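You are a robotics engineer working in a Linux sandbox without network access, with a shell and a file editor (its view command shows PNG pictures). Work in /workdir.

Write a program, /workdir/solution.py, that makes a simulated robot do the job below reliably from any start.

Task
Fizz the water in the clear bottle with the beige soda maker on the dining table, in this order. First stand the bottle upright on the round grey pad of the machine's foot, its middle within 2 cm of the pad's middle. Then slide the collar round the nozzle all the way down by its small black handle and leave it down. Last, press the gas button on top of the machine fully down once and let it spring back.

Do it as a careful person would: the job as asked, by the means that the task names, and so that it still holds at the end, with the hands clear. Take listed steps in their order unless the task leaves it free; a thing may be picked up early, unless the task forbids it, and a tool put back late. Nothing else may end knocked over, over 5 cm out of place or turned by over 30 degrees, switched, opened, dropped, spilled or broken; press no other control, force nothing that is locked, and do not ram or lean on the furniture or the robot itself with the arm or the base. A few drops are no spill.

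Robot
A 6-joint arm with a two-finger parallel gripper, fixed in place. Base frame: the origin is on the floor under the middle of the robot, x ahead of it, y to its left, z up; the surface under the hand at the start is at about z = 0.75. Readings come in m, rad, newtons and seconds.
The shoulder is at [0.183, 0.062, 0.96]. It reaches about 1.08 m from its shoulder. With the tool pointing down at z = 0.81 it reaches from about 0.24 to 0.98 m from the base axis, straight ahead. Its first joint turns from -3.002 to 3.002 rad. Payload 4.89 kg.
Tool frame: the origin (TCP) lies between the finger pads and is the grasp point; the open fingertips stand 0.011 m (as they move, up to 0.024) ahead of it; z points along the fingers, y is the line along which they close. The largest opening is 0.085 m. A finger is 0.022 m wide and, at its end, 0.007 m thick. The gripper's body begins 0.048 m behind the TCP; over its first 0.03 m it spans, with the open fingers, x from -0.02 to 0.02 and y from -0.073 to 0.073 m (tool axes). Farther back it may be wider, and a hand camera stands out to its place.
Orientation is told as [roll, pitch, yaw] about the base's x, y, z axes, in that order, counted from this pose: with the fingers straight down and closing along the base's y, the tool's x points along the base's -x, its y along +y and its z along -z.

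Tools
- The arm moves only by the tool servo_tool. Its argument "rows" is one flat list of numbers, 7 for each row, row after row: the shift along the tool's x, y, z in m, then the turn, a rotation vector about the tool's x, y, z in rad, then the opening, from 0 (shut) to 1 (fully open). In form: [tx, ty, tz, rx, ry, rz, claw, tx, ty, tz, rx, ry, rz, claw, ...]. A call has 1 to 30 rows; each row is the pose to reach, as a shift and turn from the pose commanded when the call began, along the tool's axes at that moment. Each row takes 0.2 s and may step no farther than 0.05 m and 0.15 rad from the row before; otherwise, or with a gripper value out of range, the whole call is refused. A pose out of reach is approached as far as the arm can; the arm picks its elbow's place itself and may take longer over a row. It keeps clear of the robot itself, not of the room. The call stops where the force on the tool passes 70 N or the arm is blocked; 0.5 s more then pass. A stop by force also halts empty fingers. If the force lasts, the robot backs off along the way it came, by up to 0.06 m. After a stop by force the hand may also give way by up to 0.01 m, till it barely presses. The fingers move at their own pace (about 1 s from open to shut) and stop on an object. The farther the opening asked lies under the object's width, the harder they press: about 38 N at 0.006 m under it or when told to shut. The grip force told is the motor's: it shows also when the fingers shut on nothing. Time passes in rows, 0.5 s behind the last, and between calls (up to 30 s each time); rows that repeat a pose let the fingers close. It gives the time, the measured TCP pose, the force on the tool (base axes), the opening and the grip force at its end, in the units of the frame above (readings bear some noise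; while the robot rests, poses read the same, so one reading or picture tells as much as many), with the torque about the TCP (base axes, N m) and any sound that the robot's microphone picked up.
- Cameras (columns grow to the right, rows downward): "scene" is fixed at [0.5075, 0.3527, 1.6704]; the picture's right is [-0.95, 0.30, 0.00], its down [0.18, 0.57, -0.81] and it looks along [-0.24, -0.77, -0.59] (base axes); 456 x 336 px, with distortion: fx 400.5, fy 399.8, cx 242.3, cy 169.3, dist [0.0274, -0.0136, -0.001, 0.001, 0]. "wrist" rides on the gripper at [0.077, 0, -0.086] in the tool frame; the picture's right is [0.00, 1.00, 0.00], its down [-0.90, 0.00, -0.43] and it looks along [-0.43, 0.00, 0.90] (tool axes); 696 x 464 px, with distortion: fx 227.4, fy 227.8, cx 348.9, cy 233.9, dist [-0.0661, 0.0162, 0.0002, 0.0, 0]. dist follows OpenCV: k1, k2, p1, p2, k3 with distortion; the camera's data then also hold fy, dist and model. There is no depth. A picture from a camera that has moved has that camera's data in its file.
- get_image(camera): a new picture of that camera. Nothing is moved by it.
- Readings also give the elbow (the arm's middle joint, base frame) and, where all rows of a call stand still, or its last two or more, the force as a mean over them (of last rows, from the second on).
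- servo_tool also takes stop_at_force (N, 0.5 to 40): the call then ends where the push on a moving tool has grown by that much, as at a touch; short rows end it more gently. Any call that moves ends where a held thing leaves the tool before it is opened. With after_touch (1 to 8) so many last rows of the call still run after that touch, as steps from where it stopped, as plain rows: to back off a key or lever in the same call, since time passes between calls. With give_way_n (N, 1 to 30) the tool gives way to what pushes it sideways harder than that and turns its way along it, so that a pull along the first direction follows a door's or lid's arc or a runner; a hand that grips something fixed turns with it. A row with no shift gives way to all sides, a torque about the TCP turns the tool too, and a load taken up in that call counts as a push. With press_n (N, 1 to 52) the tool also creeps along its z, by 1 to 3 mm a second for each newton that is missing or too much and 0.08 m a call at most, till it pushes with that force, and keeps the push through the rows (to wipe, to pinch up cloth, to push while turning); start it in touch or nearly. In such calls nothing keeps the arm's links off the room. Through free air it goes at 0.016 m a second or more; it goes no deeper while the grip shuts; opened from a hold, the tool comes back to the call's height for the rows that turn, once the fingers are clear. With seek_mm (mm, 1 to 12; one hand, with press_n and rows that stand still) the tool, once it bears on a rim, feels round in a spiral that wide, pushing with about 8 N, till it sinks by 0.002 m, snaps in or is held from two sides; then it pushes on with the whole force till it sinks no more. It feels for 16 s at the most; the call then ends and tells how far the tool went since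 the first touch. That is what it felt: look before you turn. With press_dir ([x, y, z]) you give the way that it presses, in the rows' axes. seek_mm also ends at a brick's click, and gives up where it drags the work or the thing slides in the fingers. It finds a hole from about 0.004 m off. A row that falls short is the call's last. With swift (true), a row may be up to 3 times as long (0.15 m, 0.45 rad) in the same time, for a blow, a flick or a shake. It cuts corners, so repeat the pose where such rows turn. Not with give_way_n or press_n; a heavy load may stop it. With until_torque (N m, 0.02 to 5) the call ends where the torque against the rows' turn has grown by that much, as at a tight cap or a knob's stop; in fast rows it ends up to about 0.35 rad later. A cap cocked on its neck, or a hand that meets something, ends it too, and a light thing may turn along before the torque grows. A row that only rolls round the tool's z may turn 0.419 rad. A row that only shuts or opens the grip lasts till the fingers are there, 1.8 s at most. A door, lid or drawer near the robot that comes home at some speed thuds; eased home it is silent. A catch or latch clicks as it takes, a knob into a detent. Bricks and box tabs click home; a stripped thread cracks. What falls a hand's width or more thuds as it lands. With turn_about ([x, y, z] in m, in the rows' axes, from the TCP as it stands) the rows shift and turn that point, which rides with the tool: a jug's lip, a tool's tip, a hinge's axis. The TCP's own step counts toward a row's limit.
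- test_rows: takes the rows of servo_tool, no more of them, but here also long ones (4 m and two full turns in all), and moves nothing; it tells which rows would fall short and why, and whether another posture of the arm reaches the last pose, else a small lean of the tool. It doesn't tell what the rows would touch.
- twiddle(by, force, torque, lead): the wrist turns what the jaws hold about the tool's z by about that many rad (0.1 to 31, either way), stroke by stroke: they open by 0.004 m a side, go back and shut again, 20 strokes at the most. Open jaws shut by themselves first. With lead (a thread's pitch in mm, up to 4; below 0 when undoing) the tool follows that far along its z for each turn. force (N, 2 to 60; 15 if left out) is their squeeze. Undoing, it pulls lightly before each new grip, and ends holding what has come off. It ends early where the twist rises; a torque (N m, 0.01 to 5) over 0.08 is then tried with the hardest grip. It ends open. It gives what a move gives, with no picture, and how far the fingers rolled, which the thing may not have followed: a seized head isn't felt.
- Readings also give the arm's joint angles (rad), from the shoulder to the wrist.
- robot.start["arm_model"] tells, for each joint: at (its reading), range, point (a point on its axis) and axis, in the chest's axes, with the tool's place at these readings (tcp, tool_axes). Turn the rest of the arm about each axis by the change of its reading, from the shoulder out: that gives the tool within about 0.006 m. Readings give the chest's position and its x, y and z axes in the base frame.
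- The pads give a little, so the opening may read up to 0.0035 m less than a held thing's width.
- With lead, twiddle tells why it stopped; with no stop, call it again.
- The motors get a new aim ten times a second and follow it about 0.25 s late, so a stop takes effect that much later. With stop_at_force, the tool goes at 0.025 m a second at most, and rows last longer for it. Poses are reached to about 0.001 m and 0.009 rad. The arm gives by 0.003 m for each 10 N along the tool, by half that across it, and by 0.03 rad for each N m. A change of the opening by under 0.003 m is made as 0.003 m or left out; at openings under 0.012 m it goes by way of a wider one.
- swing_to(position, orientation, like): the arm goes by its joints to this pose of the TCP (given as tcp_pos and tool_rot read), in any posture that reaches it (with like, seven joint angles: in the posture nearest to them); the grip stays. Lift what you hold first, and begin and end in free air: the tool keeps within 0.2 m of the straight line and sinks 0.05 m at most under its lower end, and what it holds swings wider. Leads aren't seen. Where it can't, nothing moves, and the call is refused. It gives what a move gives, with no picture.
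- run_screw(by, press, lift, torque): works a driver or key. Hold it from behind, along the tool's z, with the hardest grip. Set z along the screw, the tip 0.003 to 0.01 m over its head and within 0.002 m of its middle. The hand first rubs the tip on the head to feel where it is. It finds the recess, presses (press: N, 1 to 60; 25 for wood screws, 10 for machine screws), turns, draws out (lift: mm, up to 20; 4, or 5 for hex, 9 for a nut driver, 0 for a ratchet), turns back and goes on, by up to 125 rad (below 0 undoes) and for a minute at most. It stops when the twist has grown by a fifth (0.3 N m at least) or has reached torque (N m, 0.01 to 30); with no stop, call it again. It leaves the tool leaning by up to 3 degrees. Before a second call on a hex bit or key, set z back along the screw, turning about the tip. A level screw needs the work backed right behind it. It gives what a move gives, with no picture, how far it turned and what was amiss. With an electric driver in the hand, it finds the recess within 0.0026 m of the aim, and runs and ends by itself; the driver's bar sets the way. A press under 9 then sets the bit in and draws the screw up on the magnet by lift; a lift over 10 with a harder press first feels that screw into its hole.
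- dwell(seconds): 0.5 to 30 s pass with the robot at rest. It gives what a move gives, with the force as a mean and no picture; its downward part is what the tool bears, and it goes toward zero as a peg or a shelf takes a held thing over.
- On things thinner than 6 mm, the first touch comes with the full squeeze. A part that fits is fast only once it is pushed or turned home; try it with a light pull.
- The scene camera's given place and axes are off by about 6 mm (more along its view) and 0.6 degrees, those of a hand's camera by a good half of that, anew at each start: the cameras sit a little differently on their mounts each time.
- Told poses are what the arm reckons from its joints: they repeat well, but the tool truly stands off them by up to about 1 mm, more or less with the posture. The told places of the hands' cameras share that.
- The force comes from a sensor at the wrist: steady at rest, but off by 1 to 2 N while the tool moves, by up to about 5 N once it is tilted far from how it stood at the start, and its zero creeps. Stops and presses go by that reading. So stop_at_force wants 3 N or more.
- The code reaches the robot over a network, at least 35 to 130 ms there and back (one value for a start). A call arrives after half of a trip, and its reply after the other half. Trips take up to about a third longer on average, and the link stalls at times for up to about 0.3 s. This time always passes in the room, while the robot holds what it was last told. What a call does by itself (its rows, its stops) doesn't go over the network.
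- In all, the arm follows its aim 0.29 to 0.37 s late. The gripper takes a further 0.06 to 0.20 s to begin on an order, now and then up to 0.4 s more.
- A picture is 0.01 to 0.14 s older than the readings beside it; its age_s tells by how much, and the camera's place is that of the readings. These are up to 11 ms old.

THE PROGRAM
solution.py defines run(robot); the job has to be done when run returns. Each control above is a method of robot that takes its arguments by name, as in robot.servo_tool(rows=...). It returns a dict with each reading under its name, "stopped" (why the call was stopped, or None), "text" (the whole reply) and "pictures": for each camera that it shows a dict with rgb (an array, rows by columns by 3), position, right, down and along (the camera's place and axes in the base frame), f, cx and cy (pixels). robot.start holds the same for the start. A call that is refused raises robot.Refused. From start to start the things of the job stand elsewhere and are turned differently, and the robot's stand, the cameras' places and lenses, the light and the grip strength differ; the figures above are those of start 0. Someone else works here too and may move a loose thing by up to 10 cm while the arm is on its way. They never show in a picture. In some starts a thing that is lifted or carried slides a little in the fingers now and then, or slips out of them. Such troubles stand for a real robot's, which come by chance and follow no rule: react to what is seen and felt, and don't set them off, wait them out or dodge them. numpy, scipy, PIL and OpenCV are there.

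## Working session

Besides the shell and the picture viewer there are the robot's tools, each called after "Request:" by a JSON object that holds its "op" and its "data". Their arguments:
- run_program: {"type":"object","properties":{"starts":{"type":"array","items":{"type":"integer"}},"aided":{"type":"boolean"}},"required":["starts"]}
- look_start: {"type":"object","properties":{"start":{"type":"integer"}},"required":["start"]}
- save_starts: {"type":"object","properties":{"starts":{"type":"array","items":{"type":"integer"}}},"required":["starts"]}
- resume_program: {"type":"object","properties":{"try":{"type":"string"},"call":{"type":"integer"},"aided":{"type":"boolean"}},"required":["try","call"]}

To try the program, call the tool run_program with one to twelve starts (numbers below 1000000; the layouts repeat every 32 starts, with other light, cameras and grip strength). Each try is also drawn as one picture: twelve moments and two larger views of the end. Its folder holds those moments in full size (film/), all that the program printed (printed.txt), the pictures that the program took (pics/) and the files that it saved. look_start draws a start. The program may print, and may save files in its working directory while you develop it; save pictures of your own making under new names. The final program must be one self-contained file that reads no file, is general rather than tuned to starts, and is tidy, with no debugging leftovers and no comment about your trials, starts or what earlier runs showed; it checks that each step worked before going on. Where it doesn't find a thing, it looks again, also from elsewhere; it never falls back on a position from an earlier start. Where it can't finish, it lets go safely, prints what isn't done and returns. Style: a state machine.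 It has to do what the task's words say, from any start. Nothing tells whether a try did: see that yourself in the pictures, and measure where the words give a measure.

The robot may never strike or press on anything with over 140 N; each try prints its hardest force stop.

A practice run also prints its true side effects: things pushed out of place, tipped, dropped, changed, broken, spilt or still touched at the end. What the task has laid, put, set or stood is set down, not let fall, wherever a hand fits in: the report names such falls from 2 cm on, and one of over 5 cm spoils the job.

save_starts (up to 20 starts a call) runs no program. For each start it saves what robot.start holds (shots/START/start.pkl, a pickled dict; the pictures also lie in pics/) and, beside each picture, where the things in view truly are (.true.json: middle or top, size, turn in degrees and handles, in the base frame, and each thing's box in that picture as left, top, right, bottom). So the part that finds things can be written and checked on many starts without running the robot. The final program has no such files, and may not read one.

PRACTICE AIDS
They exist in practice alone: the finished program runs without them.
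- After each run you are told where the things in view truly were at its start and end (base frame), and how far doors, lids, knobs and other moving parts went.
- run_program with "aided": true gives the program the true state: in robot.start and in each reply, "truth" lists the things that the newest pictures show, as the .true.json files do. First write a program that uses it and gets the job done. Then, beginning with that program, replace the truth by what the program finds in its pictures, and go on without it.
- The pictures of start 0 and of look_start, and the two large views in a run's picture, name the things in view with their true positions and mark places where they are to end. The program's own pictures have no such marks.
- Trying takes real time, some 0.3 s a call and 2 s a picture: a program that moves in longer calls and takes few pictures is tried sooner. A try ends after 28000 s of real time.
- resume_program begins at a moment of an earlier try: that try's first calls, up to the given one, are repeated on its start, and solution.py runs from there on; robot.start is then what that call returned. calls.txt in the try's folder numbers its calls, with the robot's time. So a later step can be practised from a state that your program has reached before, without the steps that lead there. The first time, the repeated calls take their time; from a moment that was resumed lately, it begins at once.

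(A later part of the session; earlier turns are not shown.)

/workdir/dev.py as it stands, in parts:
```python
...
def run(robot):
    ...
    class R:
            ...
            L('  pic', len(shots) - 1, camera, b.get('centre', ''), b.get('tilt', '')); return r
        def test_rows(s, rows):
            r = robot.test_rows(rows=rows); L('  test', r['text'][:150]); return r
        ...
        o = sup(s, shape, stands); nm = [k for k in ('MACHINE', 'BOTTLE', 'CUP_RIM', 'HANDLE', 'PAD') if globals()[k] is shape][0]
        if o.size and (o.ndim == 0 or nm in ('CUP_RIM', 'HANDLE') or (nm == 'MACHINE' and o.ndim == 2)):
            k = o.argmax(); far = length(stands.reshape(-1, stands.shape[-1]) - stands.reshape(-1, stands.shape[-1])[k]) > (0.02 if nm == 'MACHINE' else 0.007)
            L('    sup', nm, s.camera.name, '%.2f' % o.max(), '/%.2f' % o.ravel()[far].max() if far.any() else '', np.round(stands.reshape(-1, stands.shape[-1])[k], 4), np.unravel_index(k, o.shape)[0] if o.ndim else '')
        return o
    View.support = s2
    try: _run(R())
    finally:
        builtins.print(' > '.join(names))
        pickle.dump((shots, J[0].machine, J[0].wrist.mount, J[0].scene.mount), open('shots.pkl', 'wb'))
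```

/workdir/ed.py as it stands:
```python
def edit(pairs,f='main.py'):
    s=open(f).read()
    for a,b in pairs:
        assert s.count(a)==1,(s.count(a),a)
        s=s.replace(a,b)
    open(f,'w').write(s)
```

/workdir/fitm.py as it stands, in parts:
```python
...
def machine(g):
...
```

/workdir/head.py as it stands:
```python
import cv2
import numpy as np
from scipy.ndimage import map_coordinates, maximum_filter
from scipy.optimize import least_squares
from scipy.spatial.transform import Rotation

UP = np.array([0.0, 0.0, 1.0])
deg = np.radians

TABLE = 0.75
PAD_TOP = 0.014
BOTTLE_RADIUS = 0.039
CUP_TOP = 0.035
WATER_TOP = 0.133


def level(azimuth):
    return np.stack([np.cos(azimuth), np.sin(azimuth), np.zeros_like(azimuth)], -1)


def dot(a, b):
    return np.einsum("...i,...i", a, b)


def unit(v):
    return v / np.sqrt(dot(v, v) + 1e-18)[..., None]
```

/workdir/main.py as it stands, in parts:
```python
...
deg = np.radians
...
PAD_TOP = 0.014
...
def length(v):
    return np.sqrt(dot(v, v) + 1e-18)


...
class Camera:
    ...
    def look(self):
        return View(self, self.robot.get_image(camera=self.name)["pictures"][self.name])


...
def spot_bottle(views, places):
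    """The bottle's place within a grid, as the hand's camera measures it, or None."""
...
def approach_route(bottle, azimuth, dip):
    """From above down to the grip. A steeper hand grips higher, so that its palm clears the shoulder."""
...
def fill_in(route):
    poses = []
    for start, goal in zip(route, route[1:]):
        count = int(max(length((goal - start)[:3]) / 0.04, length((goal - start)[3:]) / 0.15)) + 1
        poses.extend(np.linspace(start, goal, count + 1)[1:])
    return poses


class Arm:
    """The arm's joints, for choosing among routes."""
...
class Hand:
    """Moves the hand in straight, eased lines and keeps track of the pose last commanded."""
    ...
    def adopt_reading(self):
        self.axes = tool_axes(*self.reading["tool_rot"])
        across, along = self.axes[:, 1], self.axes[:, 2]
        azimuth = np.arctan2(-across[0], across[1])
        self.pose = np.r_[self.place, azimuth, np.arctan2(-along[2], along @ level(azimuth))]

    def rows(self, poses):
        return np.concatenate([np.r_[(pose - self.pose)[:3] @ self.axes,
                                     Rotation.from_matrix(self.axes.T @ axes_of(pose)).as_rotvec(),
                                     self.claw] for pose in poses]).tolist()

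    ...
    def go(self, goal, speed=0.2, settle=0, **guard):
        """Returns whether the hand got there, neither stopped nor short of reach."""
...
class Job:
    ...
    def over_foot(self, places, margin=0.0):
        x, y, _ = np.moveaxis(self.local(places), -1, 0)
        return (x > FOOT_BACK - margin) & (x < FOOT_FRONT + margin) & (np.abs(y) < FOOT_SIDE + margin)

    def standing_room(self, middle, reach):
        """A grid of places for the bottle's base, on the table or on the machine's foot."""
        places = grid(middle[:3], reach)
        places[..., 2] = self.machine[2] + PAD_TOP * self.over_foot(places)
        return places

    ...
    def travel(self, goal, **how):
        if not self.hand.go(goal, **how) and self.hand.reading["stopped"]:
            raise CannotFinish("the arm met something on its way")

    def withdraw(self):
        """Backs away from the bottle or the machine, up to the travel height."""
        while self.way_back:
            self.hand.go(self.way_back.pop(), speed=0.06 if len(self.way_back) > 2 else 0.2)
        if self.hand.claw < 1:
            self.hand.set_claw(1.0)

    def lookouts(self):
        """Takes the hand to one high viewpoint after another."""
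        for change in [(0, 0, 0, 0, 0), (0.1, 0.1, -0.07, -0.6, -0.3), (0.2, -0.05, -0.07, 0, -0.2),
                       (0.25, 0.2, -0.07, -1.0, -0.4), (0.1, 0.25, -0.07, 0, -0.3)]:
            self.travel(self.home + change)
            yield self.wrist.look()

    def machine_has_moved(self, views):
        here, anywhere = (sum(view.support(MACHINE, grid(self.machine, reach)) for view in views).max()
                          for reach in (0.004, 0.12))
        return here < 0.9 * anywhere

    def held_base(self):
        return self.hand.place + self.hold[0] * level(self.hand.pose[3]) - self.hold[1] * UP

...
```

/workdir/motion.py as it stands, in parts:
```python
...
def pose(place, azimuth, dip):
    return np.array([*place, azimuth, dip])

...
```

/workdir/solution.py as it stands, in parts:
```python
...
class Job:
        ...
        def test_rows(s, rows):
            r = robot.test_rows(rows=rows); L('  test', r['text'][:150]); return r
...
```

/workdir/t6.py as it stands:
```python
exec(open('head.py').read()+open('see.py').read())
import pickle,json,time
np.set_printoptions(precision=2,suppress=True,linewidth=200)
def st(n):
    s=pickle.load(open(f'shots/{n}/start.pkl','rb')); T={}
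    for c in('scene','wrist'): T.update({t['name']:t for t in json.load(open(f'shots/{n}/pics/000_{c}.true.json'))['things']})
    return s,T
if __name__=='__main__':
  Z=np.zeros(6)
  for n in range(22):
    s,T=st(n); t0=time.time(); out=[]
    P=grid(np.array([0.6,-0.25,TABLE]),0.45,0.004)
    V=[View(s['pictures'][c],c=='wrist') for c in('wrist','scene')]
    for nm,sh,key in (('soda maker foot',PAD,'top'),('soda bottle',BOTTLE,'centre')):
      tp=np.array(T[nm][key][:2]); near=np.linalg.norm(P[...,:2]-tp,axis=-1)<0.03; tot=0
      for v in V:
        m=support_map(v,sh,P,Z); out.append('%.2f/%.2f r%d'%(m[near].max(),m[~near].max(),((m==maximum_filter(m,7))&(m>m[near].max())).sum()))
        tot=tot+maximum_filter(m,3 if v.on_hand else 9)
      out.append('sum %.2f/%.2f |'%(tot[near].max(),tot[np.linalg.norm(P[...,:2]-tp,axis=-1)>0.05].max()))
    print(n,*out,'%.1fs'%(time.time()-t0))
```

View /workdir/runs/010_start9/film.png

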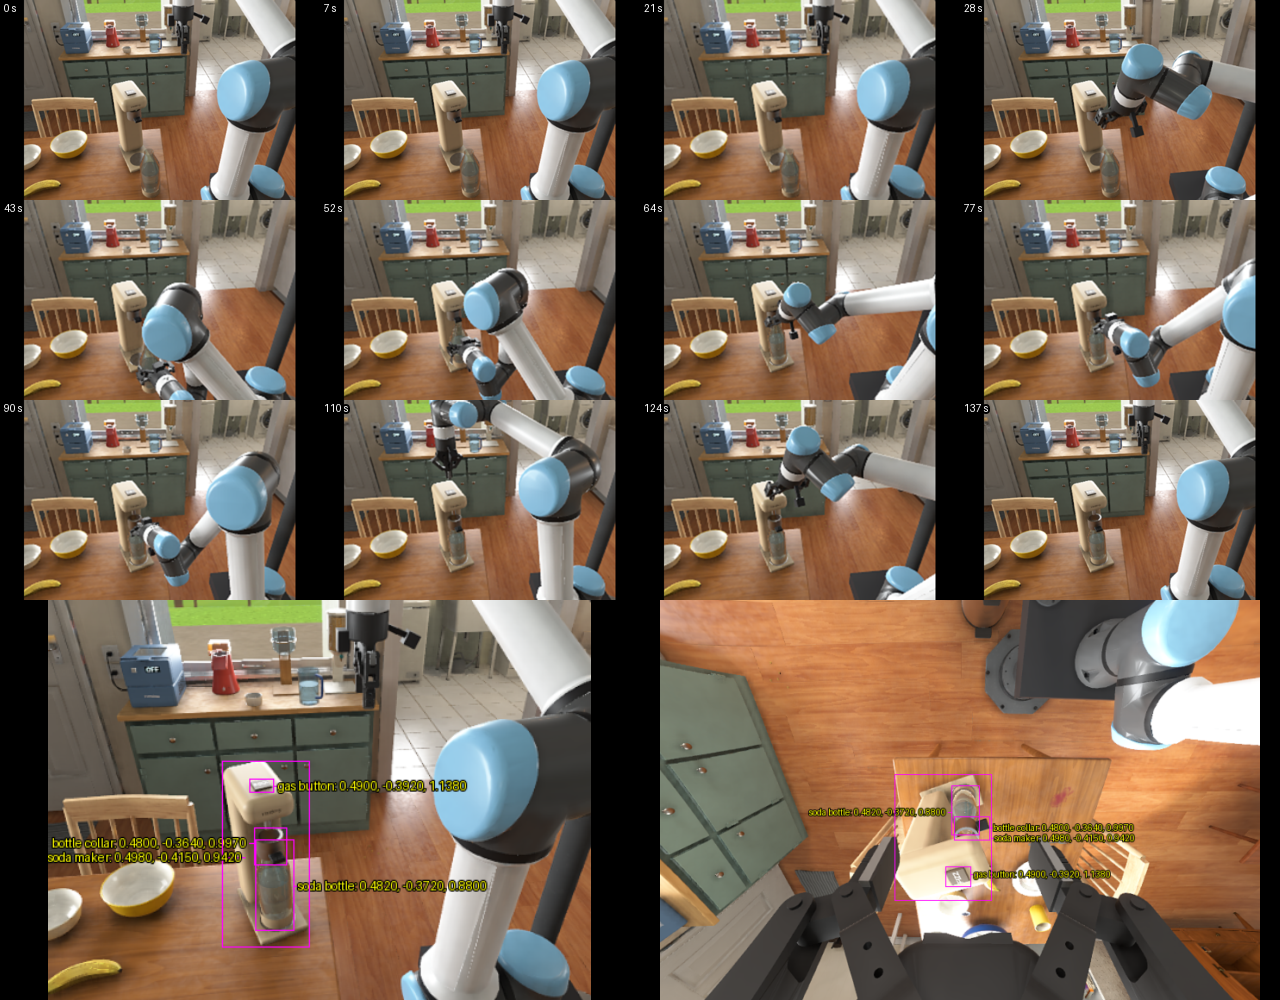

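Request:
{"op": "run_program", "data": {"starts": [1,2,4,10,11,14,15,16,17,18,19,20], "aided": true}}

```text
start 1: the program ran to its end; ended at 147 s after 84 calls; force stops 0; side effects: none; picture: runs/011_start1/film.png
truly, at the start (base frame, m): soda bottle middle [0.484, -0.251, 0.866], turned -40.0 degrees; soda maker foot top [0.482, -0.471, 0.764], turned -160.0 degrees; bottle collar middle [0.48, -0.464, 1.047], slid to 0.0 (shut 0.0, open 0.05); gas button middle [0.49, -0.492, 1.138], slid to -0.0 (shut 0.0, open 0.003)
truly, at the end (base frame, m): soda bottle middle [0.482, -0.47, 0.88], turned -39.0 degrees; bottle collar middle [0.48, -0.464, 0.997], slid to 0.05 (shut 0.0, open 0.05); gas button middle [0.49, -0.492, 1.138], slid to -0.0 (shut 0.0, open 0.003)
truly, parts that move: bottle collar slides from 0 (shut) to 50 (open) mm: 0 at the start, 0 to 50 on the way, 50 at the end; gas button slides from 0 (shut) to 3 (open) mm: -0 at the start, -0 to 3 on the way, -0 at the end
find_machine > measure_machine > find_bottle > approach > grip > carry > stand_bottle > inspect > lower_collar > inspect > press_button > inspect > The water is fizzed.

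start 2: the program ran to its end; ended at 185 s after 116 calls; force stops 0; side effects: none; picture: runs/011_start2/film.png
truly, at the start (base frame, m): soda bottle middle [0.684, -0.264, 0.866], turned 74.0 degrees; soda maker foot top [0.482, -0.421, 0.764], turned -160.0 degrees; bottle collar middle [0.48, -0.414, 1.047], slid to 0.0 (shut 0.0, open 0.05); gas button middle [0.49, -0.442, 1.138], slid to -0.0 (shut 0.0, open 0.003)
truly, at the end (base frame, m): soda bottle middle [0.481, -0.421, 0.88], turned 74.0 degrees; bottle collar middle [0.48, -0.414, 0.997], slid to 0.05 (shut 0.0, open 0.05); gas button middle [0.49, -0.442, 1.138], slid to -0.0 (shut 0.0, open 0.003)
truly, parts that move: bottle collar slides from 0 (shut) to 50 (open) mm: 0 at the start, 0 to 50 on the way, 50 at the end; gas button slides from 0 (shut) to 3 (open) mm: -0 at the start, -0 to 3 on the way, -0 at the end
find_machine > measure_machine > find_bottle > approach > grip > carry > regrip > find_bottle > approach > grip > carry > stand_bottle > inspect > lower_collar > inspect > press_button > inspect > The water is fizzed.

start 4: the program ran to its end; ended at 149 s after 84 calls; force stops 0; side effects: none; picture: runs/011_start4/film.png
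truly, at the start (base frame, m): soda bottle middle [0.637, -0.242, 0.866], turned -110.0 degrees; soda maker foot top [0.532, -0.471, 0.764], turned -160.0 degrees; bottle collar middle [0.53, -0.464, 1.047], slid to 0.0 (shut 0.0, open 0.05); gas button middle [0.54, -0.492, 1.138], slid to -0.0 (shut 0.0, open 0.003)
truly, at the end (base frame, m): soda bottle middle [0.533, -0.472, 0.88], turned -114.0 degrees; bottle collar middle [0.53, -0.464, 0.997], slid to 0.05 (shut 0.0, open 0.05); gas button middle [0.54, -0.492, 1.138], slid to -0.0 (shut 0.0, open 0.003)
truly, parts that move: bottle collar slides from 0 (shut) to 50 (open) mm: 0 at the start, 0 to 50 on the way, 50 at the end; gas button slides from 0 (shut) to 3 (open) mm: -0 at the start, -0 to 3 on the way, -0 at the end
find_machine > measure_machine > find_bottle > approach > grip > carry > stand_bottle > inspect > lower_collar > inspect > press_button > inspect > The water is fizzed.

start 10: the program ran to its end; ended at 143 s after 83 calls; force stops 0; side effects: none; picture: runs/011_start10/film.png
truly, at the start (base frame, m): soda bottle middle [0.666, -0.282, 0.866], turned -178.0 degrees; soda maker foot top [0.532, -0.471, 0.764], turned -160.0 degrees; bottle collar middle [0.53, -0.464, 1.047], slid to 0.0 (shut 0.0, open 0.05); gas button middle [0.54, -0.492, 1.138], slid to -0.0 (shut 0.0, open 0.003)
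truly, at the end (base frame, m): soda bottle middle [0.533, -0.47, 0.88], turned 177.0 degrees; bottle collar middle [0.53, -0.464, 0.997], slid to 0.05 (shut 0.0, open 0.05); gas button middle [0.54, -0.492, 1.138], slid to -0.0 (shut 0.0, open 0.003)
truly, parts that move: bottle collar slides from 0 (shut) to 50 (open) mm: 0 at the start, 0 to 50 on the way, 50 at the end; gas button slides from 0 (shut) to 3 (open) mm: -0 at the start, -0 to 3 on the way, -0 at the end
find_machine > measure_machine > find_bottle > approach > grip > carry > stand_bottle > inspect > lower_collar > inspect > press_button > inspect > The water is fizzed.

start 11: the program ran to its end; ended at 27 s after 26 calls; force stops 0; side effects: soda collar was not taken as far as it goes; picture: runs/011_start11/film.png
truly, at the start (base frame, m): soda bottle middle [0.398, -0.251, 0.866], turned -157.0 degrees; soda maker foot top [0.432, -0.421, 0.764], turned -160.0 degrees; bottle collar middle [0.43, -0.414, 1.047], slid to 0.0 (shut 0.0, open 0.05); gas button middle [0.44, -0.442, 1.138], slid to -0.0 (shut 0.0, open 0.003)
truly, at the end (base frame, m): soda bottle middle [0.398, -0.251, 0.866], turned -157.0 degrees; soda maker foot top [0.432, -0.421, 0.764], turned -160.0 degrees; bottle collar middle [0.43, -0.414, 1.047], slid to 0.0 (shut 0.0, open 0.05); gas button middle [0.44, -0.442, 1.138], slid to -0.0 (shut 0.0, open 0.003)
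truly, parts that move: bottle collar slides from 0 (shut) to 50 (open) mm: 0 at the start, 0 to 0 on the way, 0 at the end; gas button slides from 0 (shut) to 3 (open) mm: -0 at the start, -0 to -0 on the way, -0 at the end
find_machine > measure_machine > find_bottle > approach > Stopped: the arm has no clear way with the bottle. > Not done: the bottle does not stand on the pad; the collar is not down; the gas button is not pressed.

start 14: the program ran to its end; ended at 119 s after 122 calls; force stops 0; side effects: soda collar was not taken as far as it goes; picture: runs/011_start14/film.png
truly, at the start (base frame, m): soda bottle middle [0.447, -0.262, 0.866], turned -141.0 degrees; soda maker foot top [0.482, -0.421, 0.764], turned -160.0 degrees; bottle collar middle [0.48, -0.414, 1.047], slid to 0.0 (shut 0.0, open 0.05); gas button middle [0.49, -0.442, 1.138], slid to -0.0 (shut 0.0, open 0.003)
truly, at the end (base frame, m): soda bottle middle [0.447, -0.262, 0.866], turned -141.0 degrees; soda maker foot top [0.482, -0.421, 0.764], turned -160.0 degrees; bottle collar middle [0.48, -0.414, 1.047], slid to 0.0 (shut 0.0, open 0.05); gas button middle [0.49, -0.442, 1.138], slid to -0.0 (shut 0.0, open 0.003)
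truly, parts that move: bottle collar slides from 0 (shut) to 50 (open) mm: 0 at the start, 0 to 0 on the way, 0 at the end; gas button slides from 0 (shut) to 3 (open) mm: -0 at the start, -0 to -0 on the way, -0 at the end
find_machine > measure_machine > find_bottle > approach > find_bottle > approach > find_bottle > approach > find_bottle > approach > find_bottle > approach > find_bottle > approach > find_bottle > approach > find_bottle > approach > find_bottle > approach > find_bottle > approach > Stopped: the step find_bottle keeps failing. > Not done: the bottle does not stand on the pad; the collar is not down; the gas button is not pressed.

start 15: the program ran to its end; ended at 145 s after 88 calls; force stops 0; side effects: none; picture: runs/011_start15/film.png
truly, at the start (base frame, m): soda bottle middle [0.759, -0.276, 0.866], turned 167.0 degrees; soda maker foot top [0.532, -0.421, 0.764], turned -160.0 degrees; bottle collar middle [0.53, -0.414, 1.047], slid to 0.0 (shut 0.0, open 0.05); gas button middle [0.54, -0.442, 1.138], slid to -0.0 (shut 0.0, open 0.003)
truly, at the end (base frame, m): soda bottle middle [0.533, -0.422, 0.88], turned 157.0 degrees; soda maker foot top [0.532, -0.421, 0.764], turned -160.0 degrees; bottle collar middle [0.53, -0.414, 0.997], slid to 0.05 (shut 0.0, open 0.05); gas button middle [0.54, -0.442, 1.138], slid to -0.0 (shut 0.0, open 0.003)
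truly, parts that move: bottle collar slides from 0 (shut) to 50 (open) mm: 0 at the start, 0 to 50 on the way, 50 at the end; gas button slides from 0 (shut) to 3 (open) mm: -0 at the start, -0 to 3 on the way, -0 at the end
find_machine > measure_machine > find_bottle > approach > grip > carry > stand_bottle > inspect > lower_collar > inspect > press_button > inspect > The water is fizzed.

start 16: the program ran to its end; ended at 153 s after 85 calls; force stops 0; side effects: none; picture: runs/011_start16/film.png
truly, at the start (base frame, m): soda bottle middle [0.565, -0.14, 0.866], turned 22.0 degrees; soda maker foot top [0.432, -0.421, 0.764], turned -160.0 degrees; bottle collar middle [0.43, -0.414, 1.047], slid to 0.0 (shut 0.0, open 0.05); gas button middle [0.44, -0.442, 1.138], slid to -0.0 (shut 0.0, open 0.003)
truly, at the end (base frame, m): soda bottle middle [0.432, -0.421, 0.88], turned 1.0 degrees; bottle collar middle [0.43, -0.414, 0.997], slid to 0.05 (shut 0.0, open 0.05); gas button middle [0.44, -0.442, 1.138], slid to -0.0 (shut 0.0, open 0.003)
truly, parts that move: bottle collar slides from 0 (shut) to 50 (open) mm: 0 at the start, 0 to 50 on the way, 50 at the end; gas button slides from 0 (shut) to 3 (open) mm: -0 at the start, -0 to 3 on the way, -0 at the end
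find_machine > measure_machine > find_bottle > approach > grip > carry > stand_bottle > inspect > lower_collar > inspect > press_button > inspect > The water is fizzed.

start 17: the program ran to its end; ended at 142 s after 84 calls; force stops 0; side effects: none; picture: runs/011_start17/film.png
truly, at the start (base frame, m): soda bottle middle [0.441, -0.242, 0.866], turned -88.0 degrees; soda maker foot top [0.432, -0.421, 0.764], turned -160.0 degrees; bottle collar middle [0.43, -0.414, 1.047], slid to 0.0 (shut 0.0, open 0.05); gas button middle [0.44, -0.442, 1.138], slid to -0.0 (shut 0.0, open 0.003)
truly, at the end (base frame, m): soda bottle middle [0.433, -0.422, 0.88], turned -93.0 degrees; bottle collar middle [0.43, -0.414, 0.997], slid to 0.05 (shut 0.0, open 0.05); gas button middle [0.44, -0.442, 1.138], slid to -0.0 (shut 0.0, open 0.003)
truly, parts that move: bottle collar slides from 0 (shut) to 50 (open) mm: 0 at the start, 0 to 50 on the way, 50 at the end; gas button slides from 0 (shut) to 3 (open) mm: -0 at the start, -0 to 3 on the way, -0 at the end
find_machine > measure_machine > find_bottle > approach > grip > carry > stand_bottle > inspect > lower_collar > inspect > press_button > inspect > The water is fizzed.

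start 18: the program ran to its end; ended at 146 s after 86 calls; force stops 0; side effects: none; picture: runs/011_start18/film.png
truly, at the start (base frame, m): soda bottle middle [0.639, -0.303, 0.866], turned 67.0 degrees; soda maker foot top [0.482, -0.471, 0.764], turned -160.0 degrees; bottle collar middle [0.48, -0.464, 1.047], slid to 0.0 (shut 0.0, open 0.05); gas button middle [0.49, -0.492, 1.138], slid to -0.0 (shut 0.0, open 0.003)
truly, at the end (base frame, m): soda bottle middle [0.482, -0.472, 0.88], turned 70.0 degrees; soda maker foot top [0.482, -0.471, 0.764], turned -160.0 degrees; bottle collar middle [0.48, -0.464, 0.997], slid to 0.05 (shut 0.0, open 0.05); gas button middle [0.49, -0.492, 1.138], slid to -0.0 (shut 0.0, open 0.003)
truly, parts that move: bottle collar slides from 0 (shut) to 50 (open) mm: 0 at the start, 0 to 50 on the way, 50 at the end; gas button slides from 0 (shut) to 3 (open) mm: -0 at the start, -0 to 3 on the way, -0 at the end
find_machine > measure_machine > find_bottle > approach > grip > carry > stand_bottle > inspect > lower_collar > inspect > press_button > inspect > The water is fizzed.

start 19: the program ran to its end; ended at 145 s after 85 calls; force stops 0; side effects: none; picture: runs/011_start19/film.png
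truly, at the start (base frame, m): soda bottle middle [0.572, -0.09, 0.866], turned 173.0 degrees; soda maker foot top [0.482, -0.421, 0.764], turned -160.0 degrees; bottle collar middle [0.48, -0.414, 1.047], slid to 0.0 (shut 0.0, open 0.05); gas button middle [0.49, -0.442, 1.138], slid to -0.0 (shut 0.0, open 0.003); soda maker middle [0.498, -0.465, 0.942], turned -160.0 degrees
truly, at the end (base frame, m): soda bottle middle [0.482, -0.422, 0.88], turned 153.0 degrees; soda maker foot top [0.482, -0.421, 0.764], turned -160.0 degrees; bottle collar middle [0.48, -0.414, 0.997], slid to 0.05 (shut 0.0, open 0.05); gas button middle [0.49, -0.442, 1.138], slid to -0.0 (shut 0.0, open 0.003); soda maker middle [0.498, -0.465, 0.942], turned -160.0 degrees
truly, parts that move: bottle collar slides from 0 (shut) to 50 (open) mm: 0 at the start, 0 to 50 on the way, 50 at the end; gas button slides from 0 (shut) to 3 (open) mm: -0 at the start, -0 to 3 on the way, -0 at the end
find_machine > measure_machine > find_bottle > approach > grip > carry > stand_bottle > inspect > lower_collar > inspect > press_button > inspect > The water is fizzed.

start 20: the program ran to its end; ended at 142 s after 84 calls; force stops 0; side effects: none; picture: runs/011_start20/film.png
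truly, at the start (base frame, m): soda bottle middle [0.613, -0.2, 0.866], turned -55.0 degrees; soda maker foot top [0.532, -0.421, 0.764], turned -160.0 degrees; bottle collar middle [0.53, -0.414, 1.047], slid to 0.0 (shut 0.0, open 0.05); gas button middle [0.54, -0.442, 1.138], slid to -0.0 (shut 0.0, open 0.003)
truly, at the end (base frame, m): soda bottle middle [0.532, -0.421, 0.88], turned -66.0 degrees; bottle collar middle [0.53, -0.414, 0.997], slid to 0.05 (shut 0.0, open 0.05); gas button middle [0.54, -0.442, 1.138], slid to -0.0 (shut 0.0, open 0.003)
truly, parts that move: bottle collar slides from 0 (shut) to 50 (open) mm: 0 at the start, 0 to 50 on the way, 50 at the end; gas button slides from 0 (shut) to 3 (open) mm: -0 at the start, -0 to 3 on the way, -0 at the end
find_machine > measure_machine > find_bottle > approach > grip > carry > stand_bottle > inspect > lower_collar > inspect > press_button > inspect > The water is fizzed.
```

```bash
cd /workdir && grep -E "test|mv" runs/011_start11/log.txt | cut -c1-170 | head -9; echo; sed -n '/== approach/,$p' runs/011_start14/log.txt | head -14 | cut -c1-170; echo; sed -n '/== grip/,/== find_bottle/p' runs/011_start2/log.txt | head -24| cut -c1-150; python - <<'E'
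from t6 import st
for n in range(22):
    s,_=st(n); print(n,np.round(s['tcp_pos'],2) if 0 else s['tcp_pos'],[round(q,1) for q in s['joint angles']],round(s['tool_rot'][2],2))
E
```

```text
  mv 0.9 [0.2546, -0.2928, 1.3559] F [-0.1, 0.2, -0.2] w 0.0852 0.1 q5 1.57 
  mv 8.1 [0.2574, -0.2974, 1.3468] F [0.0, -0.2, 0.3] w 0.0852 0.0 q5 1.53  out of reach, approached as far as the arm can: row 2 (row 2: the arm would meet the robot's b
  mv 12.0 [0.3854, -0.2971, 1.2004] F [0.4, -0.1, 0.3] w 0.0852 0.1 q5 1.71 
  mv 14.7 [0.4841, -0.3003, 1.2002] F [-0.7, 0.1, 0.6] w 0.0852 0.1 q5 2.18 
  mv 20.8 [0.2545, -0.2923, 1.3558] F [0.7, -0.4, -0.2] w 0.0852 0.1 q5 1.57 
  test would fall short: row 1, 2, 3, 4, 5 (row 1: the arm would meet the robot's body; short by 0.233 m and 1.396 rad; another posture of the arm reaches th
  test would fall short: row 1, 2, 3, 4, 5 (row 1: the arm would meet the robot's body; short by 0.229 m and 1.344 rad; another posture of the arm reaches th
  test would fall short: row 1, 2, 3, 4, 5 (row 1: the arm would meet the robot's body; short by 0.233 m and 1.396 rad; another posture of the arm reaches th
  test would fall short: row 1, 2, 3, 4, 5 (row 1: the arm would meet the robot's body; short by 0.233 m and 1.396 rad; another posture of the arm reaches th

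== approach
  test would fall short: row 1, 2 (row 1: the arm would meet the robot's body; short by 0.382 m and 0.995 rad; another posture of the arm reaches the last po
  test every row is in reach
  mv 27.1 [0.2019, -0.4393, 1.3018] F [-0.1, -0.7, -0.2] w 0.0851 0.0 q5 1.43  out of reach, approached as far as the arm can: row 8 (row 8: the arm would meet the robot'
  pic 8 wrist [0.447, -0.262, 0.866] 0
  pic 9 scene [0.447, -0.262, 0.866] 0
    sup MACHINE wrist 0.80  [ 0.4821 -0.4193  0.75    1.9204] 1
    sup MACHINE scene 0.66  [ 0.4821 -0.4193  0.75    1.9204] 1
    sup MACHINE wrist 0.80 /0.35 [ 0.4821 -0.4193  0.75    1.9204] 30
    sup MACHINE scene 0.66 /0.34 [ 0.4821 -0.4193  0.75    1.9204] 30
    sup BOTTLE wrist 0.72  [ 0.4464 -0.26    0.75  ] 
== find_bottle
  mv 28.8 [0.2018, -0.4394, 1.3018] F [0.0, -0.6, 0.1] w 0.0851 0.1 q5 1.43  out of reach, approached as far as the arm can: row 1 (row 1: the arm would meet the robot's 
  mv 30.8 [0.1161, -0.548, 1.3412] F [0.3, -0.7, 0.7] w 0.0851 0.1 q5 1.57 

== grip
  pic 13 wrist [0.684, -0.264, 0.866] 0
    sup CUP_RIM wrist 0.64 /0.27 [ 0.6839 -0.2641  0.7502] 16
  mv 42.2 [0.6821, -0.2601, 0.8827] F [-1.0, 0.4, -0.2] w 0.0771 31.3 q5 2.30 
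== carry
  test every row is in reach
  mv 44.2 [0.6826, -0.2601, 0.9097] F [-0.2, -0.6, -7.7] w 0.0771 30.4 q5 2.30 
  pic 14 wrist [0.685, -0.264, 0.893] 0
    sup CUP_RIM wrist 0.63 /0.27 [ 0.6844 -0.264   0.7778] 15
  mv 46.4 [0.671, -0.23, 0.9099] F [-0.5, -0.4, -6.7] w 0.0771 30.6 q5 2.35 
  pic 15 wrist [0.673, -0.234, 0.893] 0
    sup CUP_RIM wrist 0.64 /0.29 [ 0.6728 -0.2339  0.7775] 16
  mv 53.1 [0.4432, -0.3126, 0.9093] F [-0.2, 0.1, -6.8] w 0.0756 30.0 q5 2.03 
  mv 54.4 [0.4424, -0.3128, 0.9101] F [0.0, 0.2, -7.0] w 0.0756 30.0 q5 2.03 
  pic 16 wrist [0.445, -0.32, 0.89] 5
    sup CUP_RIM wrist 0.29 /0.17 [ 0.4458 -0.3162  0.7787] 14
== regrip
  mv 57.9 [0.4423, -0.3129, 0.889] F [-0.1, 0.0, -5.2] w 0.0756 30.3 q5 2.03 stopped in row 14: the force on the tool changed by as much as was asked;
  mv 59.1 [0.4423, -0.3129, 0.889] F [-0.5, -0.1, -0.1] w 0.0851 0.1 q5 2.02 
  mv 61.0 [0.4296, -0.2793, 0.9186] F [-0.2, 0.2, -0.3] w 0.0851 0.1 q5 2.04 
  mv 62.5 [0.412, -0.232, 0.9786] F [-0.1, -0.2, 0.1] w 0.0851 0.1 q5 1.96 
  mv 63.8 [0.4125, -0.2328, 1.0488] F [0.3, -0.2, -0.3] w 0.0851 0.0 q5 1.86 
  mv 65.7 [0.4076, -0.223, 1.2071] F [-0.2, -0.1, -0.6] w 0.0851 0.1 q5 1.78 
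== find_bottle
0 [0.3202, -0.2186, 1.3218] [-1.1, -0.3, 0.0, 1.3, 1.0, 1.6, -1.1] 0.0
1 [0.3584, -0.1489, 1.3396] [-0.9, -0.3, 0.0, 1.3, 1.0, 1.6, -0.9] 0.0
2 [0.3876, 0.0168, 1.301] [-0.4, -0.4, 0.0, 1.4, 1.1, 1.6, -0.4] 0.0
3 [0.2715, -0.2776, 1.3787] [-1.3, -0.2, 0.0, 1.1, 0.9, 1.6, -1.3] 0.0
4 [0.2845, -0.3355, 1.3013] [-1.3, -0.2, 0.0, 1.3, 1.1, 1.6, -1.3] 0.0
5 [0.217, -0.3218, 1.3015] [-1.5, -0.3, 0.0, 1.4, 1.1, 1.6, -1.5] 0.0
6 [0.3873, -0.0215, 1.3314] [-0.5, -0.3, 0.0, 1.3, 1.0, 1.6, -0.5] 0.0
7 [0.2501, -0.3527, 1.3011] [-1.4, -0.2, 0.0, 1.3, 1.1, 1.6, -1.4] 0.0
8 [0.3848, -0.0515, 1.3392] [-0.6, -0.3, 0.0, 1.3, 1.0, 1.6, -0.6] 0.0
9 [0.2774, -0.3842, 1.3277] [-1.4, -0.1, 0.0, 1.1, 1.1, 1.6, -1.4] 0.0
10 [0.2885, -0.2596, 1.3716] [-1.2, -0.2, 0.0, 1.1, 0.9, 1.6, -1.2] -0.0
11 [0.2546, -0.2928, 1.3559] [-1.4, -0.2, 0.0, 1.2, 1.0, 1.6, -1.4] 0.0
12 [0.3665, -0.1278, 1.3377] [-0.8, -0.3, 0.0, 1.3, 1.0, 1.6, -0.8] 0.0
13 [0.3876, -0.0045, 1.3302] [-0.4, -0.3, 0.0, 1.3, 1.0, 1.6, -0.4] 0.0
14 [0.1162, -0.5482, 1.3417] [-1.7, 0.2, 0.0, 0.8, 1.0, 1.6, -1.7] 0.0
15 [0.3725, -0.1085, 1.3669] [-0.8, -0.3, 0.0, 1.2, 0.9, 1.6, -0.7] -0.0
16 [0.3241, -0.2123, 1.3529] [-1.1, -0.3, 0.0, 1.2, 1.0, 1.6, -1.1] 0.0
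17 [0.3801, -0.0792, 1.3308] [-0.7, -0.3, 0.0, 1.3, 1.0, 1.6, -0.7] 0.0
18 [0.374, -0.2259, 1.3387] [-1.0, -0.2, 0.0, 1.2, 1.0, 1.6, -1.0] 0.0
19 [0.3194, -0.36, 1.3009] [-1.3, -0.1, 0.0, 1.2, 1.2, 1.6, -1.3] 0.0
20 [0.2313, -0.414, 1.301] [-1.5, -0.1, 0.0, 1.2, 1.2, 1.6, -1.5] 0.0
21 [0.1827, -0.5298, 1.3218] [-1.6, 0.2, 0.0, 0.9, 1.1, 1.6, -1.6] 0.0
```

```bash
cd /workdir && cat main.py > solution.py && cat >> solution.py <<'E'


def run(robot):
    h=Hand(robot); A=Arm(robot.start); p=h.pose
    def t(route):
        s=robot.test_rows(rows=h.rows(route))['text']; return 'OK' if 'fall short' not in s else s[18:30].split('(')[0]+('body' if 'body' in s else 'other')
    print('tilt',[t([p+[0,0,0,0,-d]]) for d in (0.1,0.3,0.6)])
    print('turn',[t([p+[0,0,0,a,0]]) for a in (0.5,-0.3,-0.7,-1.2)])
    print('down',t([p+[0,0,-0.1,0,0]]),'+x',t([p+[0.15,0,0,0,0]]),'+y',t([p+[0,0.1,0,0,0]]))
    for hub in ([0.45,-0.2,1.3,-1.0,deg(90)],[0.45,-0.2,1.3,0,deg(90)],[0.45,-0.2,1.3,-1.0,deg(70)],[0.5,-0.3,1.3,-1.0,deg(90)]):
        print(hub[:4],t([np.array(hub)]),t(fill_in([p,np.array(hub)])))
    try:
        r=robot.swing_to(position=[0.37,-0.15,1.2],orientation=[0,-0.52,-1.22]); print(r['tcp_pos'],r['joint angles'],r['stopped'],r['text'][:200])
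    except robot.Refused as e: print(e)
E
```

```text
(no output)
```

Request:
{"op": "run_program", "data": {"starts": [11,14,21], "aided": true}}

```text
start 11: the program ran to its end; ended at 5 s after 19 calls; force stops 0; side effects: soda collar was not taken as far as it goes; picture: runs/012_start11/film.png
truly, at the start (base frame, m): soda bottle middle [0.398, -0.251, 0.866], turned -157.0 degrees; soda maker foot top [0.432, -0.421, 0.764], turned -160.0 degrees; bottle collar middle [0.43, -0.414, 1.047], slid to 0.0 (shut 0.0, open 0.05); gas button middle [0.44, -0.442, 1.138], slid to -0.0 (shut 0.0, open 0.003)
truly, at the end (base frame, m): soda bottle middle [0.398, -0.251, 0.866], turned -157.0 degrees; soda maker foot top [0.432, -0.421, 0.764], turned -160.0 degrees; bottle collar middle [0.43, -0.414, 1.047], slid to 0.0 (shut 0.0, open 0.05); gas button middle [0.44, -0.442, 1.138], slid to -0.0 (shut 0.0, open 0.003); soda maker middle [0.448, -0.465, 0.942], turned -160.0 degrees
truly, parts that move: bottle collar slides from 0 (shut) to 50 (open) mm: 0 at the start, 0 to 0 on the way, 0 at the end; gas button slides from 0 (shut) to 3 (open) mm: -0 at the start, -0 to -0 on the way, -0 at the end
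tilt ['row 1 body', 'row 1 body', 'row 1 body']
turn ['OK', 'OK', 'OK', 'OK']
down OK +x OK +y row 1 body
[0.45, -0.2, 1.3, -1.0] OK OK
[0.45, -0.2, 1.3, 0] OK OK
[0.45, -0.2, 1.3, -1.0] OK OK
[0.5, -0.3, 1.3, -1.0] OK OK
[0.3702, -0.1495, 1.2004] [-0.653, -0.606, 0.0, 2.03, 1.874, 1.841, 0.504] None clock: 5.1
tcp_pos: [0.3702, -0.1495, 1.2004]
tool_rot: [0.0, -0.522, -1.218]
ft_force: [0.3, 0.1, -0.2]
torque: [-0.03, -0.02, -0.01]
grip_width: 0.0852
gripper_force: 0.1
joint angles: [-0.653, -0.6

start 14: the program ran to its end; ended at 5 s after 19 calls; force stops 0; side effects: soda collar was not taken as far as it goes; picture: runs/012_start14/film.png
truly, at the start (base frame, m): soda bottle middle [0.447, -0.262, 0.866], turned -141.0 degrees; soda maker foot top [0.482, -0.421, 0.764], turned -160.0 degrees; bottle collar middle [0.48, -0.414, 1.047], slid to 0.0 (shut 0.0, open 0.05); gas button middle [0.49, -0.442, 1.138], slid to -0.0 (shut 0.0, open 0.003)
truly, at the end (base frame, m): soda bottle middle [0.447, -0.262, 0.866], turned -141.0 degrees; soda maker foot top [0.482, -0.421, 0.764], turned -160.0 degrees; bottle collar middle [0.48, -0.414, 1.047], slid to 0.0 (shut 0.0, open 0.05); gas button middle [0.49, -0.442, 1.138], slid to -0.0 (shut 0.0, open 0.003); soda maker middle [0.498, -0.465, 0.942], turned -160.0 degrees
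truly, parts that move: bottle collar slides from 0 (shut) to 50 (open) mm: 0 at the start, 0 to 0 on the way, 0 at the end; gas button slides from 0 (shut) to 3 (open) mm: -0 at the start, -0 to -0 on the way, -0 at the end
tilt ['OK', 'OK', 'row 1 body']
turn ['OK', 'OK', 'OK', 'OK']
down OK +x OK +y row 1 body
[0.45, -0.2, 1.3, -1.0] OK OK
[0.45, -0.2, 1.3, 0] OK OK
[0.45, -0.2, 1.3, -1.0] OK OK
[0.5, -0.3, 1.3, -1.0] OK OK
[0.3702, -0.15, 1.1999] [-0.653, -0.604, 0.0, 2.03, 1.873, 1.84, 0.504] None clock: 4.7
tcp_pos: [0.3702, -0.15, 1.1999]
tool_rot: [0.0, -0.518, -1.22]
ft_force: [1.5, -1.3, 0.2]
torque: [0.11, 0.19, -0.08]
grip_width: 0.0851
gripper_force: 0.1
joint angles: [-0.653, -0.604, 0

start 21: the program ran to its end; ended at 4 s after 19 calls; force stops 0; side effects: soda collar was not taken as far as it goes; picture: runs/012_start21/film.png
truly, at the start (base frame, m): soda bottle middle [0.551, -0.222, 0.866], turned -119.0 degrees; soda maker foot top [0.482, -0.421, 0.764], turned -160.0 degrees; bottle collar middle [0.48, -0.414, 1.047], slid to 0.0 (shut 0.0, open 0.05); gas button middle [0.49, -0.442, 1.138], slid to -0.0 (shut 0.0, open 0.003)
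truly, at the end (base frame, m): soda bottle middle [0.551, -0.222, 0.866], turned -119.0 degrees; soda maker foot top [0.482, -0.421, 0.764], turned -160.0 degrees; bottle collar middle [0.48, -0.414, 1.047], slid to 0.0 (shut 0.0, open 0.05); gas button middle [0.49, -0.442, 1.138], slid to -0.0 (shut 0.0, open 0.003); soda maker middle [0.498, -0.465, 0.942], turned -160.0 degrees
truly, parts that move: bottle collar slides from 0 (shut) to 50 (open) mm: 0 at the start, 0 to 0 on the way, 0 at the end; gas button slides from 0 (shut) to 3 (open) mm: -0 at the start, -0 to -0 on the way, -0 at the end
tilt ['OK', 'OK', 'row 1 body']
turn ['OK', 'OK', 'OK', 'OK']
down OK +x OK +y OK
[0.45, -0.2, 1.3, -1.0] OK OK
[0.45, -0.2, 1.3, 0] OK OK
[0.45, -0.2, 1.3, -1.0] OK OK
[0.5, -0.3, 1.3, -1.0] OK OK
[0.3699, -0.1497, 1.2001] [-0.653, -0.607, 0.0, 2.032, 1.876, 1.841, 0.504] None clock: 4.1
tcp_pos: [0.3699, -0.1497, 1.2001]
tool_rot: [0.0, -0.522, -1.22]
ft_force: [0.2, -0.1, 0.4]
torque: [0.04, 0.01, -0.03]
grip_width: 0.0852
gripper_force: 0.0
joint angles: [-0.653, -0.607,
```

```bash
cd /workdir && grep -c "out of reach" runs/01[01]_start*/log.txt | tr '\n' ' ' | sed 's/runs.01._start//g;s/.log.txt//g'; python - <<'E'
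from ed import edit
edit([
('''TRAVEL_HEIGHT = 0.45 ''','''# High viewpoints, well out from the robot's body: x, y, z, azimuth, dip.
LOOKOUTS = np.array([(0.40, -0.22, 1.32, 0.0, deg(90)), (0.52, 0.06, 1.28, deg(-65), deg(72)),
                     (0.68, -0.10, 1.30, deg(-90), deg(80)), (0.50, 0.15, 1.32, 0.0, deg(85))])
TRAVEL_HEIGHT = 0.45 '''),
('''    def shift(self, by, **how):''','''    def swing(self, goal):
        self.reading = self.robot.swing_to(position=goal[:3].tolist(), orientation=[0.0, goal[4] - np.pi / 2, goal[3]],
                                           like=self.reading["joint angles"])
        self.adopt_reading()

    def shift(self, by, **how):'''),
('''        self.home = self.hand.pose
''',''),
('''    def lookouts(self):
        """Takes the hand to one high viewpoint after another."""
        for change in [(0, 0, 0, 0, 0), (0.1, 0.1, -0.07, -0.6, -0.3), (0.2, -0.05, -0.07, 0, -0.2),
                       (0.25, 0.2, -0.07, -1.0, -0.4), (0.1, 0.25, -0.07, 0, -0.3)]:
            self.travel(self.home + change)
            yield self.wrist.look()
''','''    def look_from(self, lookout):
        self.withdraw()
        if not self.hand.go(lookout):
            self.travel(self.hand.pose + (lookout - self.hand.pose) * [0, 0, 1, 0, 0])
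            self.hand.swing(lookout)
        return self.wrist.look()
'''),
('''        self.withdraw()
        for self.overview in self.lookouts():
''','''        for lookout in LOOKOUTS:
            self.overview = self.look_from(lookout)
'''),
('''        self.withdraw()
        for view in self.lookouts():
            self.bottle = spot_bottle([view, self.scene.look()], self.standing_room(self.machine, 0.56))
''','''        for lookout in np.roll(LOOKOUTS, -1, axis=0):
            views = self.look_from(lookout), self.scene.look()
            self.bottle = spot_bottle(views, self.standing_room(self.machine, 0.56))
'''),
('''        for stage in range(4):
            goal = approach_route(self.bottle, azimuth, dip)[stage]
            arrived = self.hand.go(goal, speed=(0.2, 0.15, 0.1, 0.07)[stage])
            self.way_back.append(goal)
            view = self.wrist.look()
            if stage == 0 and self.machine_has_moved([view, self.scene.look()]):
                return self.find_machine
            seen = spot_bottle([view], self.standing_room(self.bottle, 0.128))
            if not arrived or seen is None or length((seen - self.bottle)[:2]) > (0.012 if stage else 0.03):
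                return self.find_bottle
            self.bottle = seen
        if not self.hand.go(approach_route(self.bottle, azimuth, dip)[-1], speed=0.04, settle=2):
            return self.find_bottle
        return self.grip
''','''        for stage, (speed, leeway) in enumerate([(0.2, 0.03), (0.15, 0.015), (0.1, 0.01), (0.07, 0.005)]):
            if not self.hand.go(approach_route(self.bottle, azimuth, dip)[stage], speed):
                return self.find_bottle
            self.way_back.append(self.hand.pose)
            view = self.wrist.look()
            if stage == 0 and self.machine_has_moved([view, self.scene.look()]):
                return self.find_machine
            expected, self.bottle = self.bottle, spot_bottle([view], self.standing_room(self.bottle, 0.128))
            if self.bottle is None:
                return self.find_bottle
            if length((self.bottle - expected)[:2]) > leeway:
                return self.approach
        arrived = self.hand.go(approach_route(self.bottle, azimuth, dip)[-1], speed=0.04, settle=2)
        return self.grip if arrived else self.find_bottle
'''),
('''        return self.inspect if self.over_foot(self.bottle) else self.find_bottle
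''','''        return self.inspect if self.over_foot(self.bottle) else self.approach
'''),
('self.hand.go(self.home)','self.hand.go(LOOKOUTS[0])'),
('''        self.bottle, self.hold = self.held_base(), None
''','''        self.bottle, self.hold = self.held_base(), None
        self.bottle[2] = self.machine[2] + PAD_TOP * self.over_foot(self.bottle)
'''),
('''        self.way_back = approach_route(self.bottle, *self.hand.pose[3:])[:-1]
''','''        self.way_back = approach_route(self.bottle, *self.hand.pose[3:])[:-1]
'''),
])
E
cat >> dev.py <<'E'
E
sed -i 's/^        def test_rows(s, rows):/        def swing_to(s, **k):\n            r = robot.swing_to(**k); L("  swing", r["tcp_pos"], r["joint angles"]); return r\n        def test_rows(s, rows):/' dev.py
sed -i "s/builtins.print(' > '.join(names))/builtins.print(' '.join(n if ' ' in n else n[:2] + n.split('_')[-1][:3] for n in names))/" dev.py
cat main.py dev.py > solution.py; python -c "import solution"
```

```text
0:0 12:0 9:0 1:0 10:0 11:1 14:20 15:0 16:0 17:0 18:0 19:0 2:0 20:0 4:0 
```

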